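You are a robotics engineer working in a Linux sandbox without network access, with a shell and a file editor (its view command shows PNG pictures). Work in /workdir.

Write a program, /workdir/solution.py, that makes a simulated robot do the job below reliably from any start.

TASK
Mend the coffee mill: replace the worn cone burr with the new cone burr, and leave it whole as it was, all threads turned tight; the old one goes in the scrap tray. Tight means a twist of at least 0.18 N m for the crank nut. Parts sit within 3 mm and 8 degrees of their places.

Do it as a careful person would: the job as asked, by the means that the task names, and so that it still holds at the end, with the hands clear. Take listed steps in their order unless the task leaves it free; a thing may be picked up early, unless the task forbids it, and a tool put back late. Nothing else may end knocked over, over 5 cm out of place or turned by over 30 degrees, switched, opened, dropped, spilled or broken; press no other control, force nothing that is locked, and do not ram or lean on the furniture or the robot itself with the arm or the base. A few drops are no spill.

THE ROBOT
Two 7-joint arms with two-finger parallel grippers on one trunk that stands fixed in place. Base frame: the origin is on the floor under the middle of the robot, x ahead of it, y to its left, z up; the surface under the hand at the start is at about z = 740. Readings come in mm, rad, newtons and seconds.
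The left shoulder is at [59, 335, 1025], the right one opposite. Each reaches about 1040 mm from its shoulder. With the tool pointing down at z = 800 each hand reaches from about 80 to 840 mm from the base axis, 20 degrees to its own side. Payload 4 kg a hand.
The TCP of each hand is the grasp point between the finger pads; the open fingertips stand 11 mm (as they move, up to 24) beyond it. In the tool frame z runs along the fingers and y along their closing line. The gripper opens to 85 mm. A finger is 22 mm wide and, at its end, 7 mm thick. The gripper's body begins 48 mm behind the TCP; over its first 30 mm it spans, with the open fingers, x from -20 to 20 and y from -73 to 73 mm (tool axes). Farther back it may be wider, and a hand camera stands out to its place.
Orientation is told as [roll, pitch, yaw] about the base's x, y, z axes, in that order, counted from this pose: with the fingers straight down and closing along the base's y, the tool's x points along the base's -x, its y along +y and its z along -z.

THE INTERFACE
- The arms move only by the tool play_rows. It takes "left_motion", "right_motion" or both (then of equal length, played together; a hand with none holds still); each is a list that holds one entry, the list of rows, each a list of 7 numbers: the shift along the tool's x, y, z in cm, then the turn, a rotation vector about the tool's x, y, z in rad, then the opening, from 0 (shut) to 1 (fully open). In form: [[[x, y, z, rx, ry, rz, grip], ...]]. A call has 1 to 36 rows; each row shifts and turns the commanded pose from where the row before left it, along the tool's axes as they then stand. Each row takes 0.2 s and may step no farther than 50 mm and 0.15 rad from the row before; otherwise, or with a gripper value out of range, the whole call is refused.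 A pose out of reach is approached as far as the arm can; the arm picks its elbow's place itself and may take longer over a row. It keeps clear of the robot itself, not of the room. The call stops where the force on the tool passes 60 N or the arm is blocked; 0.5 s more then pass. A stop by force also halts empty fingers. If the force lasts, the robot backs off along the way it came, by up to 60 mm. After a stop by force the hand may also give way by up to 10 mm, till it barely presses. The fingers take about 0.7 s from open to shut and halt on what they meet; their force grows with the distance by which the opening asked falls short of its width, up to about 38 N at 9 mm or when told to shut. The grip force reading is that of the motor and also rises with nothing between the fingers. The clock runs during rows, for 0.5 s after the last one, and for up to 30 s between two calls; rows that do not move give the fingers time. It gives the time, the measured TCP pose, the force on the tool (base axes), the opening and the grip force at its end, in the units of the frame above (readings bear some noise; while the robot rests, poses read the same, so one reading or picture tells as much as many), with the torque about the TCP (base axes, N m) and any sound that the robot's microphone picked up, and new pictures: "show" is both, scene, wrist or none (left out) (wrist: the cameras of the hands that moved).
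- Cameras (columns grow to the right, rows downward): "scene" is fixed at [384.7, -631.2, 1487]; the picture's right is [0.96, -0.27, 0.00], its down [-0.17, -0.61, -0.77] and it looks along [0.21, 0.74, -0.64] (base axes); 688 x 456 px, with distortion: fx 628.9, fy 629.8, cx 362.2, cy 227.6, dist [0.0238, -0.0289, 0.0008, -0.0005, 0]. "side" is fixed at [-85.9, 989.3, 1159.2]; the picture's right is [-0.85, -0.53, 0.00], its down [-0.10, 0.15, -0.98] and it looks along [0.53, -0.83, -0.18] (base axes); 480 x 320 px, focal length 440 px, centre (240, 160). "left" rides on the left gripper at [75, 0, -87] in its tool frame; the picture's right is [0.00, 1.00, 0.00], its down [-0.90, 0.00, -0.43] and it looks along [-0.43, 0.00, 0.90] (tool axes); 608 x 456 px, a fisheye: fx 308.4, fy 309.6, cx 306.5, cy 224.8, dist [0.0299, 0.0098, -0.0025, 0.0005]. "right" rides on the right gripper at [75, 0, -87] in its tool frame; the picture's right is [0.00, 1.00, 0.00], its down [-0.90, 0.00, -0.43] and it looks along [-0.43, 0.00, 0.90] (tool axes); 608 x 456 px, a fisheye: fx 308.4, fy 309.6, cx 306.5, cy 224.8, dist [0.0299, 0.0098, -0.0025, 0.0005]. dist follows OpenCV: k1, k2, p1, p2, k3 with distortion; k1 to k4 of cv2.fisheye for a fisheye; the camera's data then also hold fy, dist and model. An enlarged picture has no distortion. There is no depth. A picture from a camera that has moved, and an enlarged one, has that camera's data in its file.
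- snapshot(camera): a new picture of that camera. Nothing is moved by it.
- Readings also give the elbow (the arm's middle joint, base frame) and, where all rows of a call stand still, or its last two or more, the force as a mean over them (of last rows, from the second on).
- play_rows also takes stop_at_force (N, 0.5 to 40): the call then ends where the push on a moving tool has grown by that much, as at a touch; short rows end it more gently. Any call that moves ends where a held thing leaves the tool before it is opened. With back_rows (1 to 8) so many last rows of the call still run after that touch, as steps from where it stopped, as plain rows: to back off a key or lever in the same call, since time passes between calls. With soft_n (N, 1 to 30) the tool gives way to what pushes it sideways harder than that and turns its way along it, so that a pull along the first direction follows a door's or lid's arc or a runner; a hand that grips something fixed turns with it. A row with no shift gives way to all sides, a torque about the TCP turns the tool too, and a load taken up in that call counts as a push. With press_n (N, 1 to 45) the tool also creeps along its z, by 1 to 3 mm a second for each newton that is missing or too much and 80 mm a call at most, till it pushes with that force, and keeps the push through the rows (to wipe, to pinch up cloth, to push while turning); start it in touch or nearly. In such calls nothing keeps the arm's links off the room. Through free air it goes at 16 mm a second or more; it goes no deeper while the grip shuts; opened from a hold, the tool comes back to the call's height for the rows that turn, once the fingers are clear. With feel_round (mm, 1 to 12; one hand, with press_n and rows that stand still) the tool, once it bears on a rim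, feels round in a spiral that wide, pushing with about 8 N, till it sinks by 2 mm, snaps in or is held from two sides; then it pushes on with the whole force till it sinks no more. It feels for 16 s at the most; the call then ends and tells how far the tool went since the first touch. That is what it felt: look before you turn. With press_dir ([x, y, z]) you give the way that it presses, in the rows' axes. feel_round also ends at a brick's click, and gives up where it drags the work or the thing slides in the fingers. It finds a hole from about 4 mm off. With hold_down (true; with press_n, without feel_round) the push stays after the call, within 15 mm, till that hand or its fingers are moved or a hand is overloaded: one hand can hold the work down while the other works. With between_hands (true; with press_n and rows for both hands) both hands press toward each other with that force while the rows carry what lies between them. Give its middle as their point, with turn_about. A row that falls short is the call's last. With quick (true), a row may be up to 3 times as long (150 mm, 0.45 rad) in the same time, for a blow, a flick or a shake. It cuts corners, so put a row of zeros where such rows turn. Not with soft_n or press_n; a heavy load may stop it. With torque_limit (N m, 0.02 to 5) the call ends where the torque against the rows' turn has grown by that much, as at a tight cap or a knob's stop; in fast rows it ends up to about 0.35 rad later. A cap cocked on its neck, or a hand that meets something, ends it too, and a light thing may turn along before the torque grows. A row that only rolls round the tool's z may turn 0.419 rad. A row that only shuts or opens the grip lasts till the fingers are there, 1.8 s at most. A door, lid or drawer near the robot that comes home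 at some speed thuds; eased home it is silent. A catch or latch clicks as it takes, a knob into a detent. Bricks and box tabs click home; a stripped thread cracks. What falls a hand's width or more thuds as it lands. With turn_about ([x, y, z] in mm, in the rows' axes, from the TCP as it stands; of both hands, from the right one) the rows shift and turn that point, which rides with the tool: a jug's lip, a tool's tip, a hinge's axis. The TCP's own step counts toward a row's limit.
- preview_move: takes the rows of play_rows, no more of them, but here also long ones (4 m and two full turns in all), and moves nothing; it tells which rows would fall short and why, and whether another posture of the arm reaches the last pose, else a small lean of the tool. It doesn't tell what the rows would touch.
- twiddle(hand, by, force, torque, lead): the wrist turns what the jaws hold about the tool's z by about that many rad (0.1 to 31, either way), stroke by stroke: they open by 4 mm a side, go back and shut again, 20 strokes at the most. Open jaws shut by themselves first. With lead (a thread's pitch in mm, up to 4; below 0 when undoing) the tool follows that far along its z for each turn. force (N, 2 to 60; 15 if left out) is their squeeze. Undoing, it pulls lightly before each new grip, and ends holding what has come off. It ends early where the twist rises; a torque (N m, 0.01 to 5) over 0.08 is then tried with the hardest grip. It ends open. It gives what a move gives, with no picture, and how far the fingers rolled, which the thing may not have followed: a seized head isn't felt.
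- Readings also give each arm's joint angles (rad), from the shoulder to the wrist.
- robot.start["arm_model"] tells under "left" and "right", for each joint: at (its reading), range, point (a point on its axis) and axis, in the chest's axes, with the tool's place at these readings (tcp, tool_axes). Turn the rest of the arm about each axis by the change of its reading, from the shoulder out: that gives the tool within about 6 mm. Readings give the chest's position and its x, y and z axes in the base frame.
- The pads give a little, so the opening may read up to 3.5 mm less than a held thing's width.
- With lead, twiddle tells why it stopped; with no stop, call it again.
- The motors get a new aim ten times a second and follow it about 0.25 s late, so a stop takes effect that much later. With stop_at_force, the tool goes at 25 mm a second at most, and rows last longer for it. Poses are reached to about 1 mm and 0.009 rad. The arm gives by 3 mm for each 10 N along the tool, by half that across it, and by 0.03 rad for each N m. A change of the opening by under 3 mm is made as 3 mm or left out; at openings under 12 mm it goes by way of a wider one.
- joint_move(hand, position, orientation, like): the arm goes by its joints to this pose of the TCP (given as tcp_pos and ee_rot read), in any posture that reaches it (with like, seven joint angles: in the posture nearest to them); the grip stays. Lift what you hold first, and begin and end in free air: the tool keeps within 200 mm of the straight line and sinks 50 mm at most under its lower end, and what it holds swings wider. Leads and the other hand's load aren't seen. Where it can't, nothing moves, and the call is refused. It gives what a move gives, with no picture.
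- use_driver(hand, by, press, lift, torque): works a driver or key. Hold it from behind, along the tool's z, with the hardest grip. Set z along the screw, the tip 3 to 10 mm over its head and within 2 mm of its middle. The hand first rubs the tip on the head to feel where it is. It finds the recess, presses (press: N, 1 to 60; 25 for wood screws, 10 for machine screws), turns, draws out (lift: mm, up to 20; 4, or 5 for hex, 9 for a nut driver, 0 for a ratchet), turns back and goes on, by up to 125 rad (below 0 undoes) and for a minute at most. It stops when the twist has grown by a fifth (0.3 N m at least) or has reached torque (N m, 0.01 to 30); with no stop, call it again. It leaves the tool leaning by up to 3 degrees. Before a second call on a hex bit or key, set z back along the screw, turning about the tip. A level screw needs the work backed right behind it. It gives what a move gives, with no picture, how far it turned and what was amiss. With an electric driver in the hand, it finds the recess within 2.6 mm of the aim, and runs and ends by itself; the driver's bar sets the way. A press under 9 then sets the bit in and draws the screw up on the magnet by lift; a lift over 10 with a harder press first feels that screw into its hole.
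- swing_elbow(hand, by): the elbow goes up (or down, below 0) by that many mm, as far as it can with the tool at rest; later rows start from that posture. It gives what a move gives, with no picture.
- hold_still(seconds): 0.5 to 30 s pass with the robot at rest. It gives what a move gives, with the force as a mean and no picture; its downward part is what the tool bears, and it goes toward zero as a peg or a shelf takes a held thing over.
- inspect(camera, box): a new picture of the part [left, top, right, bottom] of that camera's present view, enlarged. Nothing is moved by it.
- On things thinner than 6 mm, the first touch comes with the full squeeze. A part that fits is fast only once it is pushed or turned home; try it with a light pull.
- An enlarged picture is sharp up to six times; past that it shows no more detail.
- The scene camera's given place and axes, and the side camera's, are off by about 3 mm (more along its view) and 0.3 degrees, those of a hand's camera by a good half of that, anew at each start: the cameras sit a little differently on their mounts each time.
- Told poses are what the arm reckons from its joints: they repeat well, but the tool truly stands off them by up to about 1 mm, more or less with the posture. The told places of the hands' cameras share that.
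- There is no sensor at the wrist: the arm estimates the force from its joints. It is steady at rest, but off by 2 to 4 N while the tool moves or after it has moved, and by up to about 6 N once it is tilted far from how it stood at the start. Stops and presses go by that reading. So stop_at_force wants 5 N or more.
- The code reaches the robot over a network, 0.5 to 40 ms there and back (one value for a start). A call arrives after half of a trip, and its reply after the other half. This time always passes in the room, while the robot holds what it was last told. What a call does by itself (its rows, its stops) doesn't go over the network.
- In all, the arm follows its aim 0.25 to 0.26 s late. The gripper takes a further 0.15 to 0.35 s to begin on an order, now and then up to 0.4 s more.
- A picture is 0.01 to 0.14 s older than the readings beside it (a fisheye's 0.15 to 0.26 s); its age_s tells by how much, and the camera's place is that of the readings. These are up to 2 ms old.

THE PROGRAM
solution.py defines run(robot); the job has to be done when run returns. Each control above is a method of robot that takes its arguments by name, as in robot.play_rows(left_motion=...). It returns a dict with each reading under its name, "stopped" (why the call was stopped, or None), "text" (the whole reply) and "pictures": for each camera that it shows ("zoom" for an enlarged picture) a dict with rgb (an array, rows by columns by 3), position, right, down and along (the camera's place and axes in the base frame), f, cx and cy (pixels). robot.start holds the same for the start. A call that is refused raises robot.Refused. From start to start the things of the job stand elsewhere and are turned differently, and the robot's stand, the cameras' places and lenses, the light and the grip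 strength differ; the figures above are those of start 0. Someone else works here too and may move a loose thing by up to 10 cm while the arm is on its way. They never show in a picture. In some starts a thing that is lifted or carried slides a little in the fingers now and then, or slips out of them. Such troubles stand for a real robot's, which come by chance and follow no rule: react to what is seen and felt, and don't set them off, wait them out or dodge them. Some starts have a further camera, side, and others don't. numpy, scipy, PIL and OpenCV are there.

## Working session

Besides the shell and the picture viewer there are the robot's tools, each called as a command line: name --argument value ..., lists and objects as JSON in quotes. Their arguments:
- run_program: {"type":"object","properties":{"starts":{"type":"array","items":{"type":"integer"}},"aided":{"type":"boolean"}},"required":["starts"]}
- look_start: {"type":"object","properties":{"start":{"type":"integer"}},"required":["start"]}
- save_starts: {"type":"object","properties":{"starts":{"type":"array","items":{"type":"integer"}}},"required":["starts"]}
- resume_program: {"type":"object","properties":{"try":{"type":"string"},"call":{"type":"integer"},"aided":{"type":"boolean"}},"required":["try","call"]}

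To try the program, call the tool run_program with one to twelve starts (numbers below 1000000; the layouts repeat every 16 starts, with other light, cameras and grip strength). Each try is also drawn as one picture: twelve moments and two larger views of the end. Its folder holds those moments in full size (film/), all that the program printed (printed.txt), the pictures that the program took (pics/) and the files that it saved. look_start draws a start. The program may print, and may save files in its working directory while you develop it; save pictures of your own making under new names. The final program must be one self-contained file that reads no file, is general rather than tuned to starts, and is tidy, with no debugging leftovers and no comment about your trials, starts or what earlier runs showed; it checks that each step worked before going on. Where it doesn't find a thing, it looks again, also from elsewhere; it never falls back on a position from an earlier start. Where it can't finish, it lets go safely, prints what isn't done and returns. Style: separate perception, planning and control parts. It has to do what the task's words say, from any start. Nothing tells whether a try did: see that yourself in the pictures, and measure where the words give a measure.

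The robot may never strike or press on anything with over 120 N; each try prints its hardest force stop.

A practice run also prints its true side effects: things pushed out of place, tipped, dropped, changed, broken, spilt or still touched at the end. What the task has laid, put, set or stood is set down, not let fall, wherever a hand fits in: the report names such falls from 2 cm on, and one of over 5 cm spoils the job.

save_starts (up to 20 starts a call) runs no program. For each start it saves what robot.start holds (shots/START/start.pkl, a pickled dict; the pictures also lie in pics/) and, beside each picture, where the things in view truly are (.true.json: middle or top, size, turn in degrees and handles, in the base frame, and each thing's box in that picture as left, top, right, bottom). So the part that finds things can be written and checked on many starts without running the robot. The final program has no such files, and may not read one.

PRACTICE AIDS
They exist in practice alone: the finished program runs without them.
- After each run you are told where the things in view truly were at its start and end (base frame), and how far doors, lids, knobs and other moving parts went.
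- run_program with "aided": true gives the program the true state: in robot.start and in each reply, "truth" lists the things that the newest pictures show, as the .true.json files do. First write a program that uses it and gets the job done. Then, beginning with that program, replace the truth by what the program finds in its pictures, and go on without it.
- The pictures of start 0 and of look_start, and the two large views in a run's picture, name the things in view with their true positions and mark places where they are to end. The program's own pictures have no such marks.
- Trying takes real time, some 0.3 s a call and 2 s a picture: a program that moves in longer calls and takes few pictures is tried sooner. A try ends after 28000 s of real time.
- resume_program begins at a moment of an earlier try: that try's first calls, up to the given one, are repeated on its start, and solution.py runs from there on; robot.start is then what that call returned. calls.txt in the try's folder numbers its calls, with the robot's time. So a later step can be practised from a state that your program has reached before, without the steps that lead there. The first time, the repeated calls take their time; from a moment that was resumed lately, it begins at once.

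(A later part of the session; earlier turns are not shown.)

```bash
cd /workdir; cat src/d_*.py src/e_*.py
```

```text
def measure_turn(view, part, pose, expected=None):
    """The pose with the yaw at which the part's arm or bar lies."""
    yaws = np.arange(0, part.period, 0.015) if expected is None else expected + np.arange(-0.5, 0.5, 0.015)
    found = search_poses(view, part.bar, [Pose(pose.foot, yaw, pose.tilt) for yaw in yaws], 0.6)
    fitted = fit_outline(view, part.bar, found, "w", (0.9, 0.6))
    note("turn", part.name, np.degrees(fitted.yaw), found.quality, fitted.quality)
    return Pose(pose.foot, fitted.yaw, pose.tilt, found.quality)


def measure_part(view, part, expected, reach, free="xy"):
    """The pose of an upright part within reach of the expected one."""
    cell = max(0.5 if part is NUT else 0.25, view.pixel_size(expected.foot))
    found = search_level(view, part.outline, expected.foot, reach, cell)[0]
    windows = (1.0, 0.8) if part is NUT else (0.45, 0.3)
    pose = fit_outline(view, part.outline, Pose(found.foot, expected.yaw), free, windows)
    note("measure", part.name, pose.foot, found.quality, pose.quality, redness(view, part, pose))
    pose.quality *= found.quality > 0.4
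    return pose


def measure_shaft(view, expected, reach=10.0):
    """The foot of the mill from the tip of its shaft, or None."""
    found = search_level(view, SHAFT, expected, reach, 0.2)[0]
    pose = fit_outline(view, SHAFT, found, "xy", (0.4, 0.25))
    note("shaft", pose.foot, found.quality, pose.quality)
    return pose.foot if pose.quality > 0.45 else None


def measure_mill(view, outline, expected, reach):
    """The pose of the mill seen from straight above, or None."""
    found = search_level(view, outline, expected, reach, 1.0, np.radians(np.arange(0, 90, 1.5)))[0]
    pose = fit_outline(view, outline, found, "xyzw", (1.5, 1.0, 0.5))
    note("mill", pose.foot, np.degrees(pose.yaw), found.quality, pose.quality)
    return pose if found.quality > 0.4 and pose.quality > 0.25 else None


def find_tray(view, centre, reach):
    """The pose of the red tray within reach of centre, or None."""
    for pose in search_level(view, TRAY, centre, reach, 2.0, np.radians(np.arange(0, 180, 4)), count=3):
        red, green, _ = np.median(view.plan(pose.foot + UP * TRAY_FLOOR, 8, 4.0), axis=(0, 1))
        note("tray", pose.foot, pose.quality, red / green)
        if pose.quality > 0.6 and red > 1.5 * green:
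            return pose
    return None


def draw(view, layers, centre, cells, cell):
    """Layers of convex solids as the plan view about centre would show them, in two shades by turns."""
    image = np.zeros((2 * cells + 1, 2 * cells + 1), np.uint8)
    for index, pieces in enumerate(layers):
        for piece in pieces:
            spots = (view.cast(piece, centre[2]) - centre)[:, :2] / cell + cells
            cv2.fillConvexPoly(image, cv2.convexHull(np.int32(16 * spots)), 50 * (1 + index % 2), cv2.LINE_AA, 4)
    return image


def sketch(view, part, pose):
    """The layers in which a part is drawn: its body, then the circles on the end that faces the camera."""
    facing = pose.axes[:, 2] @ (view.origin - pose.foot) / np.linalg.norm(view.origin - pose.foot)
    circles = part.outline.circles if facing > 0.4 else [(radius, 0) for radius in part.underside if facing < -0.4]
    return [part.pieces(pose), *([pose.place(turned(circle))] for circle in sorted(circles, reverse=True))]


def redness(view, part, pose):
    """Red over green within the part's silhouette."""
    plan = (pose.place(part.middle), 40, part.radius / 30)
    red, green, _ = view.plan(*plan)[draw(view, [part.pieces(pose)], *plan) > 0].T
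    return np.median(red / np.maximum(green, 1.0))


def has_colour_of(view, part, pose):
    """Tells brass and rust from steel."""
    return (redness(view, part, pose) > 1.32) == part.reddish


def recognise(view, part, spot, reach, others, likely_axis=(0.0, 0.0, 0.0)):
    """The resting pose near spot in which the part matches the picture best, leaving out the other things."""
    cell, cells, centre = part.radius / 30, 48, spot + UP * 12
    span = int(reach / cell)
    edges = edge_directions(view.plan(centre, cells + span, cell))
    edges[cv2.dilate(draw(view, [others], centre, cells + span, cell), np.ones((5, 5))) > 0] = 0
    spots, best = level_grid(spot, span, cell).reshape(-1, 3), Resting(part, spot, 0.0, 0.0)
    for tilt in part.grips:
        for yaw in [0.0] if part.is_round(tilt) else np.arange(0, 2 * np.pi, 0.07):
            pose = Resting(part, spot, yaw, tilt)
            pattern = edge_directions(np.float32(draw(view, sketch(view, part, pose), centre, cells, cell)))
            scores = cv2.matchTemplate(edges, pattern / np.linalg.norm(pattern, axis=-1).sum(), cv2.TM_CCORR)
            scores += 0.04 * pose.axes[:, 2] @ likely_axis
            if scores.max() > best.quality:
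                best = Resting(part, spots[scores.argmax()], yaw, tilt, float(scores.max()))
    best.quality -= 0.1 * (not has_colour_of(view, part, best))
    return best


def tints(view, centre, cells, cell):
    """The plan view as green against purple and red against blue, on a scale that shadows hardly change."""
    image = view.sample(level_grid(centre, cells, cell), border=cv2.BORDER_CONSTANT)
    red, green, blue = np.moveaxis(np.log(cv2.GaussianBlur(image, (0, 0), 0.7) + 4.0), -1, 0)
    return np.stack([green - (red + blue) / 2, (red - blue) / 2], -1)


def bare_bench(view, centre, cells, cell):
    """Which cells of the plan view show the bare working surface, taken to have the commonest colour."""
    plan = tints(view, centre, cells, cell)
    inner = (slice(cells * 2 // 3, -cells * 2 // 3),) * 2
    return np.linalg.norm(plan - np.median(plan[inner], axis=(0, 1)), axis=-1) < 0.06


class Changes:
    """What a picture shows on the bench that an earlier one from the same place does not."""

    def __init__(self, before, view, level, vacated, known):
        self.view, self.plan = view, (np.array([470.0, 0.0, level]), 160, 2.0)
        changed = np.linalg.norm(tints(view, *self.plan) - tints(before, *self.plan), axis=-1) > 0.06
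        changed |= draw(view, [vacated], *self.plan) > 0
        changed &= ~bare_bench(view, *self.plan) & (cv2.dilate(draw(view, [known], *self.plan), np.ones((5, 5))) == 0)
        self.mask = cv2.morphologyEx(np.float32(changed), cv2.MORPH_OPEN, np.ones((3, 3)))

    def spots(self, size):
        """The places of changes of about this size, the plainest first."""
        share, grid, places = cv2.GaussianBlur(self.mask, (0, 0), min(size / 4, 7.0)), level_grid(*self.plan), []
        while share.max() > 0.18 and len(places) < 8:
            places.append(grid.reshape(-1, 3)[share.argmax()])
            share[np.linalg.norm(grid - places[-1], axis=-1) < size + 20] = 0
        return places

    def cover(self, pieces):
        """The share of these pieces' silhouette that lies on changes."""
        inside = draw(self.view, [pieces], *self.plan) > 0
        return self.mask[inside].sum() / max(inside.sum(), 1)

WRIST, FOREARM, UPPER_ARM = 309.5, 314.3, 420.8
ARM_SPAN = (310.0, 732.0)
WRIST_BEND = 1.83
TRUNK_CLEARANCE = 245.0
TRAVEL_HEIGHT = 235.0
LEANS = (-0.6, -0.3, 0.0, 0.33, LEAN, 1.0)
AWKWARD = 500.0


def fingertip(width):
    """How far beyond the TCP the fingers end at this opening."""
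    return 57.15 * np.sqrt(1 - ((width / 2 - 4.6) / 57.15) ** 2) - 33.0


def lowest_corner(width, axes):
    return np.array([-11.0 * np.sign(round(axes[2, 0], 1)), 0.0, fingertip(width)])


@functools.cache
def hand_shape(width):
    """Points on the back and the front of a hand that is open around this width, in the tool frame."""
    fingers = width / 2 + 8
    body = [(fingertip(width), -11, 11, fingers + 8), (0, -12, 12, fingers + 14), (-20, -16, 16, fingers + 30),
            (-45, -20, 20, 73), (-75, -38, 38, 73), (-120, -50, 50, 50), (-WRIST, -55, 55, 55)]
    camera = [(-65, 60, 90, 25), (-110, 60, 100, 25)]
    slices = [between for run in (body, camera) for first, last in zip(run, run[1:])
              for between in np.linspace(first, last, min(2 + int(first[0] - last[0]) // 15, 7))]
    return np.array([(x, y, z) for z, back, front, half in slices for x in (back, front)
                     for y in np.linspace(-half, half, 9)])


def overreach(shoulder, tcp, attitude):
    """By how many mm the wrist would be too far out, too near to the shoulder or the trunk, or bent too far back."""
    fingers = attitude.axes[:, 2]
    wrist = tcp - WRIST * fingers
    span = np.linalg.norm(wrist - shoulder, axis=-1)
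    leeway = np.arccos(np.clip((span ** 2 + FOREARM ** 2 - UPPER_ARM ** 2) / (2 * span * FOREARM), -1, 1))
    bend = np.arccos((wrist - shoulder) @ fingers / span) - leeway
    excesses = (ARM_SPAN[0] - span, span - ARM_SPAN[1], TRUNK_CLEARANCE - np.hypot(wrist[..., 0], wrist[..., 1]),
                (bend - WRIST_BEND) * WRIST)
    return np.maximum(excesses, 0).sum(0)


def upright_ceiling(shoulder, point):
    """The highest place over point for the TCP with the tool straight down."""
    return shoulder[2] - WRIST + np.sqrt(max(ARM_SPAN[1] ** 2 - level_distance(shoulder, point) ** 2, 0.0))


def look_down(shoulder, camera, point):
    """The TCP and the attitude, within reach if possible, that put the hand's camera at point."""
    outward = azimuth_of(point - shoulder)
    attitudes = [Attitude(outward + askew, lean) for askew in np.arange(-1.5, 1.51, 0.25) for lean in (0.0, 0.33, LEAN)]
    best = min(attitudes, key=lambda attitude: overreach(shoulder, point - attitude.axes @ camera, attitude)
               + abs(attitude.heading - outward) + abs(attitude.lean - 0.33))
    return point - best.axes @ camera, best


@dataclass
class Hold:
    """How a part sits in the hand: its foot in the tool frame, the lean at which it is upright, its yaw to the hand."""
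    part: Part
    width: float
    offset: np.ndarray
    lean: float
    twist: float

    @classmethod
    def planned(cls, part, pose, heading, lean=None, tilt=0.0):
        grip, lean = part.grips[tilt], part.lean if lean is None else lean
        axes = turn(pose.tilt) @ Attitude(heading, lean).axes
        tip = pose.axes @ grip.point - UP * grip.depth
        return cls(part, grip.width, lowest_corner(grip.width, axes) - axes.T @ tip, lean, pose.yaw - heading)

    def tool(self, pose):
        """The TCP and the attitude that bring the part to pose."""
        heading = pose.yaw - self.twist
        axes = turn(pose.tilt) @ Attitude(heading, self.lean).axes
        return pose.foot - axes @ self.offset, Attitude.of(axes, heading)


def ways_to_take(part, pose, outward):
    """The holds on a resting part with which it can be turned about its own x, each with the pose it is meant for."""
    tilt = pose.rest_tilt
    yaws = np.arange(0, np.pi, 0.2) if part.is_round(tilt) else [pose.yaw]
    for yaw, side, lean in itertools.product(yaws, (1, -1), LEANS):
        if lean * side * np.sin(tilt) < 0.01:
            meant = Resting(part, pose.spot, yaw, tilt)
            heading = outward + wrap(yaw - side * np.pi / 2 - outward)
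            yield Hold.planned(part, meant, heading, lean + side * tilt, tilt), meant


def righted(tilt):
    """The tilt that is left when the hand has swung a part toward upright."""
    return np.sign(tilt) * max(abs(tilt) - (LEANS[-1] - LEANS[0]), 0.0)


def can_right(hold, tilt):
    return LEANS[0] - 0.01 < hold.lean - np.sin(hold.twist) * righted(tilt) < LEANS[-1] + 0.01


class BenchMap:
    """How high things stand on the bench; whatever is neither bare bench nor known counts as tall."""

    CELL, CELLS, TALL = 4.0, 130, 130.0

    def __init__(self, view, level, obstacles, harmless):
        self.centre = np.array([450.0, 0.0, level])
        plan = (self.centre, self.CELLS, self.CELL)
        self.grid, bare = level_grid(*plan), bare_bench(view, *plan)
        known = cv2.dilate(draw(view, [obstacles + harmless], *plan), np.ones((3, 3))) > 0
        tops = np.float32(~bare & ~known) * self.TALL
        for piece in sorted(obstacles, key=lambda piece: piece[:, 2].max()):
            cv2.fillConvexPoly(tops, cv2.convexHull(self.cells(piece)), piece[:, 2].max() - level + 2)
        self.tops = cv2.dilate(tops, np.ones((3, 3)))
        self.room = cv2.distanceTransform(np.uint8(bare & (tops == 0)), cv2.DIST_L2, 5) * self.CELL

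    def cells(self, points):
        cells = np.round((points - self.centre)[..., :2] / self.CELL).astype(np.int32) + self.CELLS
        return np.clip(cells, 0, 2 * self.CELLS)

    def look_up(self, layer, points):
        cells = self.cells(points)
        return layer[cells[..., 1], cells[..., 0]]

    def awkwardness(self, shoulder, hold, pose):
        """The cost of having the hand on a part at pose: things in its way, reach, wrist twist."""
        tcp, attitude = hold.tool(pose)
        shape = tcp[..., None, :] + hand_shape(hold.width) @ attitude.axes.T
        overlap = np.maximum(self.look_up(self.tops, shape) + self.centre[2] - shape[..., 2], 0)
        raised = tcp + UP * (self.centre[2] + TRAVEL_HEIGHT - tcp[..., 2:])
        strain = overreach(shoulder, tcp - UP * 15, attitude) + overreach(shoulder, raised, attitude)
        outward = np.arctan2(tcp[..., 1] - shoulder[1], tcp[..., 0] - shoulder[0])
        return (25 * np.minimum(overlap.max(-1), 25) + 0.5 * overlap.sum(-1) + 200 * strain
                + 120 * wrap(attitude.heading - outward) ** 2)

    def parking(self, shoulder, holds, start, tilt=0.0):
        """A free place near start where a part can be set down with the first of holds and taken with the others."""
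        part, choices = holds[0].part, []
        spots = self.grid[::3, ::3].reshape(-1, 3)
        spots = spots[self.look_up(self.room, spots) > part.radius + 12]
        if not len(spots):
            raise Setback(f"there is no free place for the {part.name}")
        ways = start + (spots - start)[:, None] * np.linspace(0, 1, 16)[:, None]
        lengths = np.linalg.norm((spots - start)[:, :2], axis=-1)
        costs = (10 * np.maximum(part.radius + 40 - self.look_up(self.room, spots), 0)
                 + lengths * (0.5 + (self.look_up(self.tops, ways) > 0).mean(1)))
        for heading in np.arange(-2.4, 2.41, 0.2):
            poses = Resting(part, spots, heading + holds[0].twist, tilt)
            total = costs + sum(self.awkwardness(shoulder, hold, poses) for hold in holds) / len(holds)
            choices.append((total.min(), Resting(part, spots[total.argmin()], poses.yaw, tilt)))
        cost, pose = min(choices, key=lambda choice: choice[0])
        note("parking", part.name, pose.spot, pose.yaw - holds[0].twist, tilt, cost)
        return pose
```

```bash
cd /workdir; cat src/f_*.py; cat dev/spy.py dev/xlib.py dev/x4.py
```

```text
class Hand:
    """One arm, moved by the place of its TCP and its attitude."""

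    POSTURES = {"left": [-0.2, 0.2, -0.65, 1.45, 0.1, 1.55, 2.7], "right": [-0.2, 0.3, -0.8, 1.4, 0.2, 1.55, 2.5]}

    def __init__(self, robot, side):
        self.robot, self.side, self.reply = robot, side, robot.start
        self.shoulder = np.add(robot.start["chest position"], robot.start["arm_model"][side]["point"][1])
        self.opening, self.load = 85.0, 0.0
        self.adopt_upright()

    def read(self, key):
        return self.reply[f"{self.side}_{key}"]

    @property
    def tcp(self):
        return np.array(self.read("tcp_pos"), float)

    @property
    def axes(self):
        return Rotation.from_euler("xyz", self.read("ee_rot")).as_matrix() @ np.diag([-1.0, 1.0, -1.0])

    def outward(self, point):
        return azimuth_of(point - self.shoulder)

    def adopt(self):
        """Takes the measured pose as the commanded one, after the robot has changed that by itself."""
        self.aim, self.aim_axes = self.tcp, self.axes
        measured = Attitude.of(self.axes, self.attitude.heading)
        if np.abs(np.subtract(measured, self.attitude)).max() > 0.03:
            self.attitude = measured

    def adopt_upright(self):
        """As adopt, reading from the last joint how far round the upright hand is wound."""
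        wound = self.read("joint angles")[6] * (-1 if self.side == "left" else 1)
        self.attitude = Attitude.of(self.axes, self.outward(self.tcp) + wound)
        self.adopt()

    def unfold(self):
        """Brings an arm whose shoulder is turned backward into the usual posture."""
        if abs(self.read("joint angles")[0]) > 1.5:
            place = [430.0, float(np.sign(self.shoulder[1]) * 190), 1110.0]
            self.reply = self.robot.joint_move(hand=self.side, position=place, orientation=[0.0, 0.0, 0.0],
                                               like=self.POSTURES[self.side])
            self.adopt_upright()

    def play(self, rows, **options):
        self.reply = self.robot.play_rows(**{f"{self.side}_motion": [rows]}, **options)
        if "left the tool" in (self.reply["stopped"] or "") or self.read("opening") < self.load - 8:
            self.load = 0.0
            self.adopt()
            raise Setback("a part slipped out of the fingers")

    def still_rows(self, count):
        return [[0.0] * 6 + [self.opening / 85]] * count

    def travel(self, tcp, attitude, shares, **options):
        """Plays the straight way to a pose; tells whether the pose was reached."""
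        start, first, place, axes = self.aim, np.array(self.attitude), self.aim, self.aim_axes
        for batch in np.array_split(shares, 1 + len(shares) // 34):
            rows = []
            for share in batch:
                self.attitude = Attitude(*(first + (attitude - first) * share))
                next_place, next_axes = start + (tcp - start) * share, self.attitude.axes
                rotation = Rotation.from_matrix(axes.T @ next_axes).as_rotvec()
                rows.append([*map(float, axes.T @ (next_place - place) / 10), *map(float, rotation), self.opening / 85])
                place, axes = next_place, next_axes
            self.play(rows + self.still_rows(2), **options)
            if self.reply["stopped"] or "out of reach" in self.reply["text"]:
                if "as much as was asked" not in (self.reply["stopped"] or ""): note("short", tcp, self.tcp - tcp, extra(self.reply)[:150], self.read("joint angles"))
                self.adopt()
                return not self.reply["stopped"] and np.linalg.norm(self.tcp - tcp) < 3
        error = self.tcp - tcp
        if np.linalg.norm(error) > 3:
            note("blocked", tcp, error, extra(self.reply)[:150], self.read("wrist_force"))
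            self.aim, self.aim_axes = tcp, axes
            return False
        self.aim = tcp + 0.6 * error
        self.aim_axes = turn(0.6 * Rotation.from_matrix(self.axes @ axes.T).as_rotvec()) @ axes
        return True

    def move(self, tcp, attitude=None, opening=None):
        """A free move that starts and ends gently and leaves the hand at rest."""
        attitude = attitude or self.attitude
        self.opening = self.opening if opening is None else min(opening, 85.0)
        for _ in range(2):
            turning = np.linalg.norm(np.subtract(attitude, self.attitude))
            count = int(np.ceil(max(2, np.linalg.norm(tcp - self.aim) / 26, turning / 0.08)))
            if self.travel(tcp, attitude, (1 - np.cos(np.pi * np.arange(1, count + 1) / count)) / 2):
                return
            if self.reply["stopped"]:
                raise Setback(f"a move was stopped: {self.reply['stopped']}")
        raise Setback("a pose was not reached")

    def feel(self, tcp, force=7.0, step=5.0):
        """A slow straight move that ends at a touch; tells whether it went all the way."""
        count = int(np.ceil(max(1, np.linalg.norm(tcp - self.aim) / step)))
        return self.travel(tcp, self.attitude, np.arange(1, count + 1) / count, stop_at_force=force)

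    def settle(self, tcp, attitude):
        """Comes down on tcp, again if need be, until the hand is exactly over it."""
        for _ in range(4):
            self.move(tcp + UP * 3, attitude)
            self.move(tcp)
            if level_distance(self.tcp, tcp) < 0.6:
                return

    def grip(self, opening):
        self.opening, self.load = min(opening, 85.0), 0.0
        self.play(self.still_rows(1))

    def twiddle(self, **options):
        """Turns what is between the fingers; gives how far they rolled and why they stopped."""
        self.reply = self.robot.twiddle(hand=self.side, **options)
        self.adopt_upright()
        self.load = 0.0
        self.opening = 0.0 if self.read("gripper_force") > 10 else min(self.read("opening"), 85.0)
        note("twiddle", self.tcp, self.read("opening"), extra(self.reply))
        return self.reply["fingers rolled"], self.reply["stopped"] or ""


class Eye:
    """The camera on a hand."""

    def __init__(self, hand):
        self.hand, self.lens = hand, None

    def calibrate(self):
        """Finds where the camera sits on the hand from how the fully open pads appear."""
        picture = self.hand.robot.snapshot(camera=self.hand.side)["pictures"][self.hand.side]
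        self.lens = View(picture).in_frame(self.hand.tcp, self.hand.axes)
        shifts = [Pose(shift) for shift in itertools.product(np.arange(-7.0, 7.1), repeat=3)]
        pads = search_poses(self.lens, OPEN_PADS, shifts, 0.6)
        pads = fit_outline(self.lens, OPEN_PADS, pads, "xyz", (0.5, 0.4, 0.3))
        note("calibrate", pads.foot, pads.quality)
        if pads.quality > 0.7:
            self.lens.origin = self.lens.origin - pads.foot
        return pads.quality > 0.7

    def placed(self, picture):
        view = View(picture)
        view.origin = self.hand.tcp + self.hand.axes @ self.lens.origin
        return view

    def overview(self):
        return self.placed(self.hand.robot.snapshot(camera=self.hand.side)["pictures"][self.hand.side])

    def close_up(self, point, radius):
        local = self.hand.axes.T @ (point - self.hand.tcp)
        size = np.array(self.lens.rgb.shape[1::-1])
        half = np.clip(radius / self.lens.pixel_size(local), 50, size.min() / 2 - 1)
        middle = np.clip(self.lens.project(local), half, size - half)
        box = [int(value) for value in (*(middle - half), *(middle + half))]
        return self.placed(self.hand.robot.inspect(camera=self.hand.side, box=box)["pictures"]["zoom"])

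    def locate(self, part, expected, reach, free="xy", any_turn=False, check_colour=False):
        """The pose of an upright part within reach of the expected one, or None."""
        radius = np.abs(part.outline.points[:, 0]).max()
        view = self.close_up(expected.foot + UP * part.face, max(radius + 7, 22) + reach)
        pose = measure_part(view, part, expected, reach, free)
        if pose.quality < part.match or check_colour and not has_colour_of(view, part, pose):
            return None
        if part.bar:
            view = self.close_up(pose.foot + UP * part.face, 70)
            pose = measure_turn(view, part, pose, None if any_turn else expected.yaw)
        return pose

    def recognise(self, part, spot, reach, others, **hints):
        """The likeliest resting pose of a part within reach of spot."""
        view = self.close_up(spot + UP * 12, 1.5 * part.radius + reach)
        pose = recognise(view, part, spot, reach, others, **hints)
        if pose.quality > 0.35:
            pose = recognise(view, part, pose.spot, 6, others, **hints)
        note("recognise", part.name, spot, pose.spot, np.degrees(pose.yaw), np.degrees(pose.rest_tilt), pose.quality, redness(view, part, pose))
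        return pose

import pickle as _pk, sys as _sys
_LOG=open('log.txt','w'); _ST={'n':0,'t':0,'T':{},'last':{}}
_NAMES={'crank':'mill crank','hopper':'mill hopper','new cone burr':'cone burr'}
def extra(r):
    return ' / '.join(l for l in r['text'].split('\n') if not l.startswith(('left_','right_','chest','t:')) and 'joints allow' not in l)[:330]
def _f(a):
    if isinstance(a,(np.ndarray,list)): return '['+' '.join(f'{x:.2f}' for x in a)+']'
    return f'{a:.2f}' if isinstance(a,(float,np.floating)) else str(a)
def _tr(n):
    t=_ST['T'].get(_NAMES.get(n,n))
    return '' if not t or 'centre' not in t else f" <T {t['centre'][0]:.0f} {t['centre'][1]:.0f} z{t['foot_top_z'][0]:.0f} y{t['yaw']:.0f} t{t.get('tilt')}>"
def note(*a):
    n='coffee mill' if a[0] in('shaft','mill','rim') else (a[1] if len(a)>1 and isinstance(a[1],str) else None)
    print(_ST['n'],f"{_ST['t']:.0f}s",*map(_f,a),_tr(n) if n else '',file=_LOG,flush=True)
class _Spy:
    def __init__(s,r): s._r=r; s.start=r.start; s.Refused=r.Refused; _ST['T']={t['name']:t for t in r.start.get('truth') or []}
    def __getattr__(s,name):
        f=getattr(s._r,name)
        def g(**k):
            _ST['n']+=1
            key=next((q for q in k if q.endswith('_motion')),None)
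            if name=='play_rows' and _ST.get('drop') is not None and k[key][0][0][6]==0:
                rows=[list(q) for q in k[key][0]]; path=np.cumsum([np.linalg.norm(q[:3])*10 for q in rows])
                if path[-1]>_ST['drop']:
                    i=max(int(np.searchsorted(path,_ST['drop']))-1,0); _ST['drop']=None; rows=rows[:i+4]
                    for q in rows[i:]: q[6]=min(1.0,_ST['last'][key[:-6]+'opening']/85+0.2)
                    f(**dict(k,**{key:[rows]})); r=f(**{key:[[[0.0]*7]]}); r['stopped']='the held thing left the tool'; note('INJECTED DROP',r[key[:-6]+'tcp_pos'])
                else: _ST['drop']-=path[-1]; r=f(**k)
            else: r=f(**k)
            _ST['t']=r.get('t',_ST['t'])
            if r.get('pictures'):
                _ST['T']={t['name']:t for t in r.get('truth') or []}
                for c,p in r['pictures'].items(): _pk.dump(dict({k:v for k,v in p.items() if k!='rgb'},truth=r.get('truth'),read=_ST['last']),open(f"cam{_ST['n']:03d}.pkl",'wb'))
            elif 'left_tcp_pos' in r:
                _ST['last']={k:v for k,v in r.items() if k not in('pictures','text','truth')}
                e=extra(r)
                if name=='play_rows' and e and any(w in e.lower() for w in('sound','heard','thud','left the','slip','slid')): note('text',e)
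            return r
        return g
_run=run
def run(robot):
    try: _run(_Spy(robot))
    finally: note('end')

def dev_job(robot):
    job=Job(robot); h=job.hand=job.mill_hand=job.hands[robot.start['left_tcp_pos'][1]>450]; h.opening=85; job.eyes[h]=Eye(h)
    job.go_high(0,LEAN); job.eye.calibrate(); job.level=739.2
    job.first_views=list(job.vantages()); job.go_high(0,0); job.eye.overview(); T=_ST['T']
    job.mill=Pose(at_height(T['coffee mill']['centre'],job.level),np.radians(T['coffee mill']['yaw']))
    job.fitted=[]; job.find_tray(); first=[]
    for p in (NUT,CRANK,HOPPER,RING,WORN,NEW):
        t=T[_NAMES.get(p.name,p.name)]
        job.loose[p]=Resting(p,at_height(t['centre'],t['foot_top_z'][0]-0.8),np.radians(t['yaw']),0.0); first+=p.pieces(job.loose[p])
    job.spare=job.loose[NEW]; init=Changes.__init__
    Changes.__init__=lambda s,b,v,l,vac,k: init(s,b,v,l,first,k)
    return job
def dev_retrieve(job,part,n=7):
    for k in range(n):
        if part in job.loose or part in job.missing or part in job.fitted: break
        try: note('STEP',part.name,'retrieve'); job.retrieve(part)
        except Setback as s:
            note('setback',part.name,str(s)); job.attempts[part]+=1; job.recover()
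    job.use_hand(job.mill_hand); job.attempts[part]=0; job.go_high(0,0); job.eye.overview(); note('RESULT',part.name,part in job.loose,k)
    return part in job.loose

def run(robot):
    job=dev_job(_Spy(robot))
    for part in (RING,NUT):
        pose=job.loose.pop(part); job.map_bench(part.pieces(pose))
        job.shift(part,Resting(part,pose.spot,0.0,np.pi))
        dev_retrieve(job,part)
    note('end')
```

```bash
cd /workdir; sed -n 1,330p src/g_job.py
```

```text
class Scout:
    """Finds things with the camera of the working hand and keeps what is known of them."""

    VANTAGES = [(0.0, 0.0), (0.0, LEAN), (-130.0, 0.33), (130.0, 0.33)]

    def __init__(self, robot):
        self.hands = [Hand(robot, side) for side in ("left", "right")]
        self.eyes = {}
        self.hand = self.mill_hand = self.mill = self.tray = self.spare = self.bench = None
        self.level = BENCH
        self.fitted = [WORN, RING, HOPPER, CRANK, NUT]
        self.loose, self.laid_axes, self.turns, self.first_views = {}, {}, {}, []

    @property
    def eye(self):
        return self.eyes[self.hand]

    def use_hand(self, hand):
        """Makes this the working hand and takes the other one out of its way."""
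        if hand is self.hand:
            return
        idle = next(other for other in self.hands if other is not hand)
        if idle is self.hand:
            self.go_high(0.0, 0.0)
        idle.move(np.array([330.0, 500.0 * np.sign(idle.shoulder[1]), 1120.0]))
        self.hand = hand
        if hand not in self.eyes:
            hand.unfold()
            self.eyes[hand] = Eye(hand)
            for sideways in (0.0, -120.0, 120.0):
                self.go_high(sideways, LEAN)
                if self.eye.calibrate():
                    break

    def rise(self):
        """Takes the hand up, clear of everything on the bench."""
        hand = self.hand
        if hand.aim[2] < self.level + TRAVEL_HEIGHT - 10:
            place = at_height(hand.aim, self.level + TRAVEL_HEIGHT)
            for _ in range(10):
                if np.linalg.norm(place - WRIST * hand.axes[:, 2] - hand.shoulder) > ARM_SPAN[1] - 5:
                    place -= direction(hand.outward(place)) * 5
            hand.move(place)

    def go_high(self, sideways, lean):
        self.rise()
        place = np.array([480.0, sideways, self.level + 320])
        self.hand.move(place, Attitude(0.0, lean), None if self.hand.load else 85.0)

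    def approach(self, tcp, attitude, opening):
        """Brings the empty hand to a pose from above."""
        hand = self.hand
        if level_distance(hand.aim, tcp) > 30 or np.abs(np.subtract(attitude, hand.attitude)).max() > 0.3:
            self.rise()
            hand.move(at_height(tcp, max(tcp[2], self.level + TRAVEL_HEIGHT)), attitude, opening)
        hand.move(tcp, attitude, opening)

    def hover(self, point, height, heading, lean=LEAN, opening=85.0):
        """Brings the fingertips of the empty hand to this height over point."""
        attitude = Attitude(heading, lean)
        tip = attitude.axes @ lowest_corner(20.0, attitude.axes)
        self.approach(at_height(point, self.level + height) - tip, attitude, opening)

    def vantages(self, first=0):
        """Pictures of the bench from one place after another."""
        for sideways, lean in self.VANTAGES[first:]:
            self.go_high(sideways, lean)
            yield self.eye.overview()

    def seat_of(self, part):
        return Pose(self.mill.foot + UP * part.seat, self.mill.yaw + self.turns.get(part, 0.0))

    def known_parts(self):
        """The convex pieces of all parts whose places are known."""
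        places = {part: self.seat_of(part) for part in self.fitted} | self.loose
        return [piece for part, pose in places.items() for piece in part.pieces(pose)]

    def mill_pieces(self):
        return [self.mill.place(piece) for piece in MILL_SOLID]

    def is_over_tray(self, point):
        inside = (point - self.tray.foot) @ self.tray.axes
        return abs(inside[0]) < 40 and abs(inside[1]) < 32

    def map_bench(self, wanted=()):
        """Maps all that stands on the bench but the wanted pieces."""
        obstacles = self.known_parts() + self.mill_pieces() + [self.tray.place(piece) for piece in TRAY_SOLID]
        self.bench = BenchMap(next(self.vantages()), self.level, obstacles, list(wanted))

    def mill_outline(self):
        return MILL_WITH_HOPPER if HOPPER in self.fitted else MILL_BARE

    def see_mill(self, foot):
        """Measures the mill from straight above foot; gives the picture, or None if the mill is not there."""
        if self.mill is None or level_distance(foot, self.mill.foot) > 20:
            self.mill_hand = min(self.hands, key=lambda hand: level_distance(hand.shoulder, foot))
        self.use_hand(self.mill_hand)
        self.hover(foot, 205, self.hand.outward(foot))
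        view = self.eye.close_up(at_height(foot, self.level + 100), 105)
        pose = measure_mill(view, self.mill_outline(), foot, 35)
        if pose is None:
            return None
        if self.mill is None:
            self.level = pose.foot[2]
        else:
            pose.yaw = self.mill.yaw + wrap(pose.yaw - self.mill.yaw, np.pi / 2)
        self.mill = Pose(at_height(pose.foot, self.level), pose.yaw)
        return view

    def spot_mill(self):
        """Likely places of the mill, the likeliest first."""
        for view in self.vantages(1):
            for pose in search_level(view, self.mill_outline(), np.array([600.0, 0.0, self.level]), 240, 2.0,
                                     np.radians(np.arange(0, 90, 3)), count=3):
                near = min(level_distance(hand.shoulder, pose.foot) for hand in self.hands)
                if pose.quality > 0.4 and near < 800:
                    yield pose.foot

    def find_mill(self):
        """Measures the mill where it was or else wherever it is now; gives the picture from above."""
        for foot in itertools.chain([self.mill.foot] if self.mill else [], self.spot_mill()):
            view = self.see_mill(foot)
            if view and level_distance(foot, self.mill.foot) > 8:
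                view = self.see_mill(self.mill.foot)
            if view:
                return view
        raise Setback("the mill was not found")

    def see_shaft(self):
        foot = measure_shaft(self.eye.close_up(self.mill.foot + UP * SHAFT_TOP, 22), self.mill.foot)
        if foot is None:
            raise Setback("the shaft is not where it was")
        self.mill.foot = foot

    def find_tray(self):
        for view in self.vantages():
            pose = find_tray(view, np.array([500.0, 0.0, self.level]), 280)
            if pose:
                self.tray = pose
                return
        raise Setback("the scrap tray was not found")

    def find_spare(self):
        """Looks over the whole bench for the new burr."""
        for view in self.vantages():
            for guess in search_level(view, NEW.outline, np.array([500.0, -80.0, self.level]), 400, 1.0, count=5):
                pose = self.eye.locate(NEW, guess, 8, check_colour=True)
                if pose:
                    self.spare = pose
                    return
        raise Setback(f"the {NEW.name} was not found")

    def sight_on_mill(self, part):
        """The likeliest poses of a part on the mill's plate and on the rim of the topmost part."""
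        self.find_mill()
        heights, top = [PLATE_TOP], self.fitted[-1:]
        if top == [RING] and part in (HOPPER, NUT) or top == [HOPPER] and part is CRANK:
            heights.append(top[0].seat + max(top[0].outline.circles)[1])
        for height in heights:
            spot = self.mill.foot + UP * height
            others = [piece for piece in self.known_parts() + self.mill_pieces() if piece[:, 2].max() > spot[2] + 2]
            pose = self.eye.recognise(part, spot, 60, others)
            pose.quality -= 0.1
            yield pose

    def sight_on_bench(self, part):
        """The likeliest poses of a part wherever the bench has changed, seen from one place after another."""
        others = self.known_parts()
        for before, view in zip(self.first_views, self.vantages()):
            changes = Changes(before, view, self.level, NEW.pieces(self.spare), others + self.mill_pieces())
            poses = [self.eye.recognise(part, spot + UP * TRAY_FLOOR * self.is_over_tray(spot), part.radius + 12, others)
                     for spot in changes.spots(part.radius)]
            note("cover", part.name, [changes.cover(part.pieces(pose)) for pose in poses])
            yield [pose for pose in poses if changes.cover(part.pieces(pose)) > 0.25]

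    def find_stray(self, part):
        """Looks for a part that may lie anyhow on the mill or the bench; gives its resting pose, or None."""
        found = list(self.sight_on_mill(part))
        for poses in self.sight_on_bench(part):
            found += poses
            best = max(found, key=lambda pose: pose.quality)
            if best.quality > 0.55:
                break
        if best.quality < 0.45:
            return None
        if best.spot[2] > self.level + TRAY_FLOOR + 1:
            return best
        self.approach(*look_down(self.hand.shoulder, self.eye.lens.origin, at_height(best.spot, self.level + 335)), 85.0)
        again = self.eye.recognise(part, best.spot, 14, self.known_parts(), likely_axis=self.laid_axes.pop(part, 0 * UP))
        return again if again.quality > 0.45 else best

    def survey(self):
        self.use_hand(self.hands[0])
        view = self.find_mill()
        for part in (CRANK, HOPPER):
            self.turns[part] = measure_turn(view, part, self.seat_of(part)).yaw - self.mill.yaw
        self.first_views = list(self.vantages())
        self.find_tray()
        self.find_spare()


class Fitter(Scout):
    """Takes, carries, sets down and fits the parts."""

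    PITCH = 1.25
    CRANK_SAG = 0.157
    TIGHT = 0.3

    def __init__(self, robot):
        super().__init__(robot)
        self.hold = self.presumed = None
        self.crank_lead = np.radians(7.0)
        self.attempts = collections.Counter()
        self.chance = np.random.default_rng(0)

    def held_pose(self):
        hand, hold = self.hand, self.hold
        heading = Attitude.of(hand.axes, hand.attitude.heading).heading
        return Pose(hand.tcp + hand.axes @ hold.offset, heading + hold.twist)

    def cheapest(self, part, options, cost):
        """The option of least cost; the oftener the part has been tried, the more the choice is varied."""
        return min(options, key=lambda option: cost(option) + self.chance.uniform(0, 80 * self.attempts[part]))

    def close_on(self, hold, pose, slack=2.0):
        """Lowers the open hand round the part and shuts it."""
        hand, name = self.hand, hold.part.name
        tcp, attitude = hold.tool(pose)
        hand.move(at_height(tcp, hand.aim[2]), attitude, hold.width + 16)
        if not hand.feel(tcp, 8.0) and not hand.feel(tcp, 8.0) and hand.tcp[2] - tcp[2] > slack:
            raise Setback(f"something is in the way of the {name}")
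        miss = (hand.axes.T @ (tcp - hand.tcp)) * (1, 0, 1)
        hand.grip(0.0)
        width = hand.read("opening") + 0.6
        note("grip", name, hand.read("opening"), hand.read("gripper_force"), hand.tcp - tcp)
        if abs(width - hold.width) > slack:
            hand.grip(hold.width + 16)
            raise Setback(f"the {name} is not between the fingers")
        hand.load, self.hold = width, replace(hold, offset=hold.offset + miss)

    def carry(self, foot, yaw=None):
        """Takes the held part, upright, to foot."""
        yaw = self.hand.attitude.heading + self.hold.twist if yaw is None else yaw
        self.hand.move(*self.hold.tool(Pose(foot, yaw)))

    def lift_to(self, height, force=12.0):
        """Draws the held part straight up, stopping if it sticks."""
        hand = self.hand
        target = hand.aim + UP * max(self.level + height - self.held_pose().foot[2], 0.0)
        if not any(hand.feel(target, force) for _ in range(3)):
            raise Setback(f"the {self.hold.part.name} did not come off")

    def check_hold(self):
        """Measures how the part sits in the hand now."""
        hand, hold = self.hand, self.hold
        part, expected = hold.part, self.held_pose()
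        fixed_axis = {NUT: 0, CRANK: 1}.get(part)
        pose = self.eye.locate(part, expected, 8, "xyz" if fixed_axis is None else "xy")
        if pose is None:
            raise Setback(f"the {part.name} has shifted in the fingers")
        offset = hand.axes.T @ (pose.foot - hand.tcp)
        if fixed_axis is not None:
            ray = offset + hand.axes.T @ UP * part.face - self.eye.lens.origin
            offset += ray * (hold.offset - offset)[fixed_axis] / ray[fixed_axis]
        note("hold", part.name, turn(-UP * hand.attitude.heading) @ hand.axes @ (offset - hold.offset), np.degrees(pose.yaw - expected.yaw))
        hold.offset = offset
        hold.twist += wrap(pose.yaw - expected.yaw)

    def lower_to(self, pose, beyond=7.0):
        """Lowers the held part until it bears on something; tells how far over pose it ended."""
        hand, gap = self.hand, np.inf
        tcp, _ = self.hold.tool(pose)
        for _ in range(8):
            hand.feel(tcp - UP * beyond, 7.0, 3.5)
            before, gap = gap, hand.tcp[2] - tcp[2]
            note("lowered", self.hold.part.name, gap, hand.read("wrist_force"))
            if gap < 2.5 or before - gap < 1.5:
                break
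        return gap

    def release(self):
        width, self.hold = self.hold.width, None
        self.hand.grip(width + 16)

    def set_down(self, pose):
        """Sets the held part on the bench or in the tray; it counts as loose once it is seen to stand there."""
        hand, part = self.hand, self.hold.part
        tcp, attitude = self.hold.tool(pose)
        hand.move(at_height(tcp, hand.aim[2]), attitude)
        hand.move(tcp + UP * 45)
        if self.lower_to(pose, 15) > 12:
            raise Setback(f"something is in the way under the {part.name}")
        self.release()
        hand.move(hand.aim + UP * 45)
        if pose.rest_tilt == 0 and (seen := self.eye.locate(part, pose, 8, any_turn=part is HOPPER)):
            self.loose[part] = seen
        else:
            self.laid_axes[part] = pose.axes[:, 2]

    def park(self, start, tilt=0.0, next_holds=()):
        self.set_down(self.bench.parking(self.hand.shoulder, [self.hold, *next_holds], start, tilt))

    def awkwardness(self, hold, pose):
        return self.bench.awkwardness(self.hand.shoulder, hold, pose)

    def mill_hold(self, part):
        """How the part is held at the mill."""
        seat, heading = self.seat_of(part), self.hand.outward(self.mill.foot)
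        if part is CRANK:
            heading += wrap(seat.yaw + np.pi / 2 - heading, np.pi)
        return Hold.planned(part, seat, heading)

    def fitting_yaw(self, hold, extra_turn=0.0):
        """The yaw with which the held part goes onto the shaft."""
        yaw = self.hand.outward(self.mill.foot) + hold.twist
        if hold.part.period:
            yaw += wrap(self.seat_of(hold.part).yaw + extra_turn - yaw, hold.part.period)
        return yaw

    def bench_hold(self, part, pose):
        """The best hold on a standing part with which it can be fitted."""
        def cost(hold):
            askew = self.fitting_yaw(hold) - hold.twist - self.hand.outward(self.mill.foot)
            return self.awkwardness(hold, pose) + 60 * askew ** 2

        outward = self.hand.outward(pose.foot)
        if part is CRANK:
            headings = [outward + wrap(pose.yaw - self.mill_hold(part).twist - outward)]
        else:
```

```bash
cd /workdir; sed -n 331,660p src/g_job.py
```

```text
            headings = outward + np.arange(-1.5, 1.51, 0.1)
        return self.cheapest(part, [Hold.planned(part, pose, heading) for heading in headings], cost)

    def pick_from_bench(self, part):
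        pose = self.loose.pop(part)
        self.map_bench(part.pieces(pose))
        hold = self.bench_hold(part, pose)
        note("pick", part.name, pose.yaw - hold.twist, self.awkwardness(hold, pose))
        self.hover(pose.foot, 75, pose.yaw - hold.twist, part.lean, hold.width + 30)
        seen = self.eye.locate(part, pose, 12, check_colour=True)
        if seen is None:
            raise Setback(f"the {part.name} is not where it was")
        seen.yaw = pose.yaw + wrap(seen.yaw - pose.yaw)
        self.close_on(Hold.planned(part, seen, seen.yaw - hold.twist), seen)

    def shift(self, part, pose):
        """Sets a stray part on a free place: nearer to upright if a hand can do that from here, else handier."""
        tilt, crank_twist = pose.rest_tilt, self.mill_hold(CRANK).twist

        def helps(hold):
            if tilt:
                return can_right(hold, tilt)
            return hold.lean == part.lean and (part is not CRANK or np.cos(hold.twist - crank_twist) > 0)

        def cost(hand, hold, meant):
            return self.bench.awkwardness(hand.shoulder, hold, meant) + AWKWARD * ((hand is not self.hand) + (not helps(hold)))

        ways = [(hand, *way) for hand in self.hands for way in ways_to_take(part, pose, hand.outward(pose.spot))]
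        hand, hold, pose = self.cheapest(part, ways, lambda way: cost(*way))
        tcp, attitude = hold.tool(pose)
        note("shift", part.name, hand.side, tcp, list(attitude), helps(hold), self.bench.awkwardness(hand.shoulder, hold, pose))
        self.use_hand(hand)
        self.approach(at_height(tcp, min(tcp[2] + 90, self.level + TRAVEL_HEIGHT)), attitude, hold.width + 16)
        self.close_on(hold, pose, slack=7.0)
        self.lift_to(self.held_pose().foot[2] - self.level + 40)
        self.rise()
        if helps(hold):
            self.park(self.mill.foot, righted(tilt))
        else:
            helpful = [other for _, other, _ in ways if helps(other)]
            self.park(pose.spot, tilt, [max(helpful, key=lambda other: np.cos(other.twist - hold.twist))])
        self.use_hand(self.mill_hand)

    def close_on_fitted(self, hold, pose):
        """Grips the topmost part on the shaft; one that was only presumed there counts as lost if that fails."""
        try:
            self.close_on(hold, pose)
        except Setback:
            if hold.part is self.presumed:
                self.fitted.remove(hold.part)
            raise
        finally:
            self.presumed = None

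    def pick_from_mill(self, part):
        view = self.find_mill()
        hold = self.mill_hold(part)
        self.hover(self.mill.foot, 195, self.seat_of(part).yaw - hold.twist, opening=hold.width + 16)
        self.see_shaft()
        pose = self.seat_of(part)
        if part is CRANK:
            pose.yaw += wrap(measure_turn(view, part, pose).yaw - pose.yaw)
            pose = Pose(pose.foot + UP * 1.4, pose.yaw, np.cross(UP, direction(pose.yaw)) * self.CRANK_SAG)
        self.close_on_fitted(Hold.planned(part, pose, pose.yaw - hold.twist), pose)
        self.fitted.remove(part)
        if part is CRANK:
            self.carry(self.held_pose().foot)
        self.lift_to(SHAFT_TOP + 10)
        self.check_hold()

    def over_shaft(self, height):
        """The upright tool's TCP over the shaft, as near to height as the arm reaches."""
        foot = self.mill.foot
        return at_height(foot, min(self.level + height, upright_ceiling(self.hand.shoulder, foot)))

    def unscrew_nut(self):
        self.find_mill()
        hand, hold = self.hand, self.mill_hold(NUT)
        _, attitude = hold.tool(self.seat_of(NUT))
        hand.move(self.over_shaft(240) - direction(attitude.heading) * 30 + UP * 30, attitude, hold.width + 16)
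        hand.move(self.over_shaft(210))
        view = self.eye.close_up(self.mill.foot + UP * 126, 60)
        rim = search_level(view, HOPPER_RIM, self.mill.foot, 8, 0.4)[0]
        rim = fit_outline(view, HOPPER_RIM, rim, "xy", (1.2, 0.8, 0.4))
        note("rim", rim.foot, rim.quality)
        if rim.quality < 0.2:
            raise Setback("the mill is not where it was")
        self.mill.foot = rim.foot
        self.close_on_fitted(hold, self.seat_of(NUT))
        hold, self.hold, seated = self.hold, None, hand.tcp
        for turns in range(1, 16):
            if "come off" in hand.twiddle(by=-2 * np.pi, force=30, lead=-self.PITCH)[1]:
                break
            place = seated + UP * min(turns * self.PITCH, 8.0)
            hand.move(place, attitude, hold.width + 12)
            hand.grip(0.0)
            if hand.feel(place + UP * 6, 7.0, 1.5):
                break
            hand.move(place)
        else:
            raise Setback("the nut did not come off")
        hand.load, self.hold = hold.width, hold
        self.fitted.remove(NUT)
        hand.move(at_height(hand.aim, max(self.over_shaft(205)[2], hand.aim[2])), Attitude(hand.attitude.heading, 0.0))
        self.rise()
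        self.check_hold()

    def bring_over_shaft(self):
        """Carries the held part beside the shaft's tip, measures both, and centres it just over the tip."""
        hold, part = self.hold, self.hold.part
        extra_turn = self.crank_lead if part is CRANK else 0.0
        yaw = self.fitting_yaw(hold, extra_turn)
        back = direction(yaw - hold.twist) * (28 if part is CRANK else 1.4 * part.radius + 12)
        high = self.level + SHAFT_TOP + (24 if part in (CRANK, NUT) else 12)
        self.carry(at_height(self.held_pose().foot, high))
        self.carry(at_height(self.mill.foot - back, high), yaw)
        self.see_shaft()
        self.check_hold()
        pose = Pose(self.mill.foot + UP * (SHAFT_TOP + 4), self.fitting_yaw(hold, extra_turn))
        self.hand.settle(*hold.tool(pose))
        return pose.yaw

    def slide_on(self, part):
        """Lowers a part from the bench down the shaft to its seat."""
        self.pick_from_bench(part)
        seat = Pose(self.seat_of(part).foot, self.bring_over_shaft())
        gap = self.lower_to(seat, 0.5 if part is CRANK else 7.0)
        if part is CRANK:
            self.check_hold()
            gap = self.held_pose().foot[2] - seat.foot[2]
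        if abs(gap) > 3:
            raise Setback(f"the {part.name} did not go down to its seat")
        self.release()
        self.fitted.append(part)
        self.hand.feel(at_height(self.hand.aim, self.level + 215))

    def screw_on_nut(self):
        """Screws the nut from the bench onto the shaft; tells whether it ran all the way down and is tight."""
        hand = self.hand
        self.pick_from_bench(NUT)
        yaw = self.bring_over_shaft()
        if abs(self.lower_to(Pose(self.mill.foot + UP * (SHAFT_TOP - 3), yaw))) > 2.5:
            raise Setback("the nut did not find the shaft")
        attitude, start, width, self.hold = hand.attitude, hand.tcp, self.hold.width, None
        rolled, stops = 0.0, 0
        while rolled < 70 and stops < 2:
            angle, reason = hand.twiddle(by=2 * np.pi, force=15, lead=self.PITCH, torque=self.TIGHT)
            if hand.opening < width + 4:
                raise Setback("the nut fell off the shaft")
            rolled += max(angle, 0.5)
            stops = stops * (angle < 0.5) + 1 if "torque asked for" in reason else 0
            hand.move(start - UP * min(rolled / (2 * np.pi) * self.PITCH, 7.0), attitude, width + 12)
        self.fitted.append(NUT)
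        hand.move(at_height(hand.aim, self.over_shaft(205)[2]))
        return stops == 2 and rolled > 30


class Job(Fitter):
    """The order of the work, and what to do when a step goes wrong."""

    STACK = [NEW, RING, HOPPER, CRANK, NUT]
    MOST_STEPS = 60

    def __init__(self, robot):
        super().__init__(robot)
        self.misfits = {WORN}
        self.missing = set()

    @property
    def scrapped(self):
        return WORN in self.loose and self.is_over_tray(self.loose[WORN].place(WORN.middle))

    def take_off(self, part):
        if part is WORN:
            self.find_tray()
        self.map_bench()
        if part is NUT:
            self.unscrew_nut()
        else:
            self.pick_from_mill(part)
        self.missing.clear()
        if part is WORN:
            self.put_in_tray()
        else:
            self.park(self.mill.foot)

    def put_in_tray(self):
        spot = self.tray.foot + UP * TRAY_FLOOR
        yaws = self.hand.outward(spot) + self.hold.twist + np.arange(-1.5, 1.51, 0.1)
        poses = [Resting(WORN, spot, yaw, 0.0) for yaw in yaws]
        self.set_down(min(poses, key=lambda pose: self.awkwardness(self.hold, pose)))
        self.find_tray()

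    def scrap(self, part):
        self.find_tray()
        self.pick_from_bench(part)
        self.rise()
        self.put_in_tray()

    def put_on(self, part):
        self.misfits.add(part)
        if part is not NUT:
            self.slide_on(part)
        elif not self.screw_on_nut():
            raise Setback("the nut did not get tight at the foot of its thread")
        self.misfits.discard(part)
        self.missing.clear()
        view = self.find_mill()
        if part in (HOPPER, NUT):
            self.check_turn(view, CRANK if part is NUT else part)

    def check_turn(self, view, part):
        """Marks a fitted part to be put on again if it is turned too far from how it was."""
        seat = self.seat_of(part)
        error = wrap(measure_turn(view, part, seat).yaw - seat.yaw, part.period)
        note("seated", part.name, np.degrees(error))
        if abs(error) > np.radians(7.0) and self.attempts[part] < 3:
            self.misfits.add(part)
            self.attempts[part] += 1
            self.crank_lead -= np.clip(error, -0.1, 0.1) * (part is CRANK)

    def retrieve(self, part):
        """Finds a part whose place is not known and, if need be, stands it up or moves it to where it can be taken."""
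        pose = self.find_stray(part)
        if pose is None:
            self.missing.add(part)
            return
        if part is WORN and self.is_over_tray(pose.spot):
            self.loose[part] = pose
            return
        standing = pose.rest_tilt == 0 and pose.spot[2] < self.level + 10 and self.eye.locate(part, pose, 8, any_turn=True)
        self.map_bench(part.pieces(pose))
        if standing and self.awkwardness(self.bench_hold(part, standing), standing) < AWKWARD:
            self.loose[part] = standing
        else:
            self.shift(part, pose)

    def put_aside(self):
        """Gets rid of the held part: on a free place if that works, else on whatever is under it."""
        hand, hold = self.hand, self.hold
        tilt = np.sin(hold.twist) * round(hold.lean - hand.attitude.lean, 1)
        for _ in range(2):
            try:
                self.lift_to(SHAFT_TOP + 10)
                self.map_bench()
                return self.park(self.mill.foot, tilt)
            except Setback:
                if not hand.load:
                    return
        hand.feel(at_height(hand.aim, self.level))

    def recover(self):
        """Leaves the hand empty, open and up, whatever it was doing."""
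        hand = self.hand
        if hand.load:
            self.put_aside()
        if self.hold and level_distance(self.held_pose().foot, self.mill.foot) < 8:
            self.presumed = self.hold.part
            self.fitted.append(self.presumed)
            self.misfits.add(self.presumed)
        hand.grip(max(hand.opening, self.hold.width + 16 if self.hold else 42.0))
        self.hold = None
        if hand.aim[2] < self.level + 200:
            hand.feel(at_height(hand.aim, self.level + 200), 12.0)
        self.rise()

    def next_step(self):
        """The step that is due, and its part; None when no more can be done."""
        for part in (WORN, *self.STACK):
            if part not in (*self.fitted, *self.loose, *self.missing):
                return self.retrieve, part
        needed = self.STACK[len(self.fitted):][:1]
        if self.missing.intersection(needed) and HOPPER in self.fitted and self.attempts[HOPPER] < 3:
            self.misfits.add(HOPPER)
            self.attempts[HOPPER] = 3
        if self.misfits.intersection(self.fitted):
            return self.take_off, self.fitted[-1]
        if WORN in self.loose and not self.scrapped:
            return self.scrap, WORN
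        if needed and needed[0] in self.loose:
            return self.put_on, needed[0]
        return None

    def mend(self):
        self.survey()
        for _ in range(self.MOST_STEPS):
            due = self.next_step()
            if due is None:
                break
            step, part = due
            try:
                note("STEP", part.name, step.__name__)
                step(part)
            except Setback as setback:
                note("setback", part.name, str(setback))
                self.attempts[part] += 1
                self.recover()
                self.find_mill()

    def left_undone(self):
        wrong = [f"the {part.name} is not fitted properly" for part in self.STACK
                 if part not in self.fitted or part in self.misfits]
        return wrong + [f"the {WORN.name} is not in the scrap tray"] * (not self.scrapped)


def run(robot):
    job = Job(robot)
    try:
        job.mend()
    except (Setback, robot.Refused) as trouble:
        print("Gave up:", trouble)
    try:
        job.recover()
        job.go_high(0.0, 0.0)
    except (Setback, robot.Refused) as trouble:
        print("Could not withdraw the hand:", trouble)
    undone = job.left_undone()
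    print("Not done: " + "; ".join(undone) if undone else "The mill is mended.")
```

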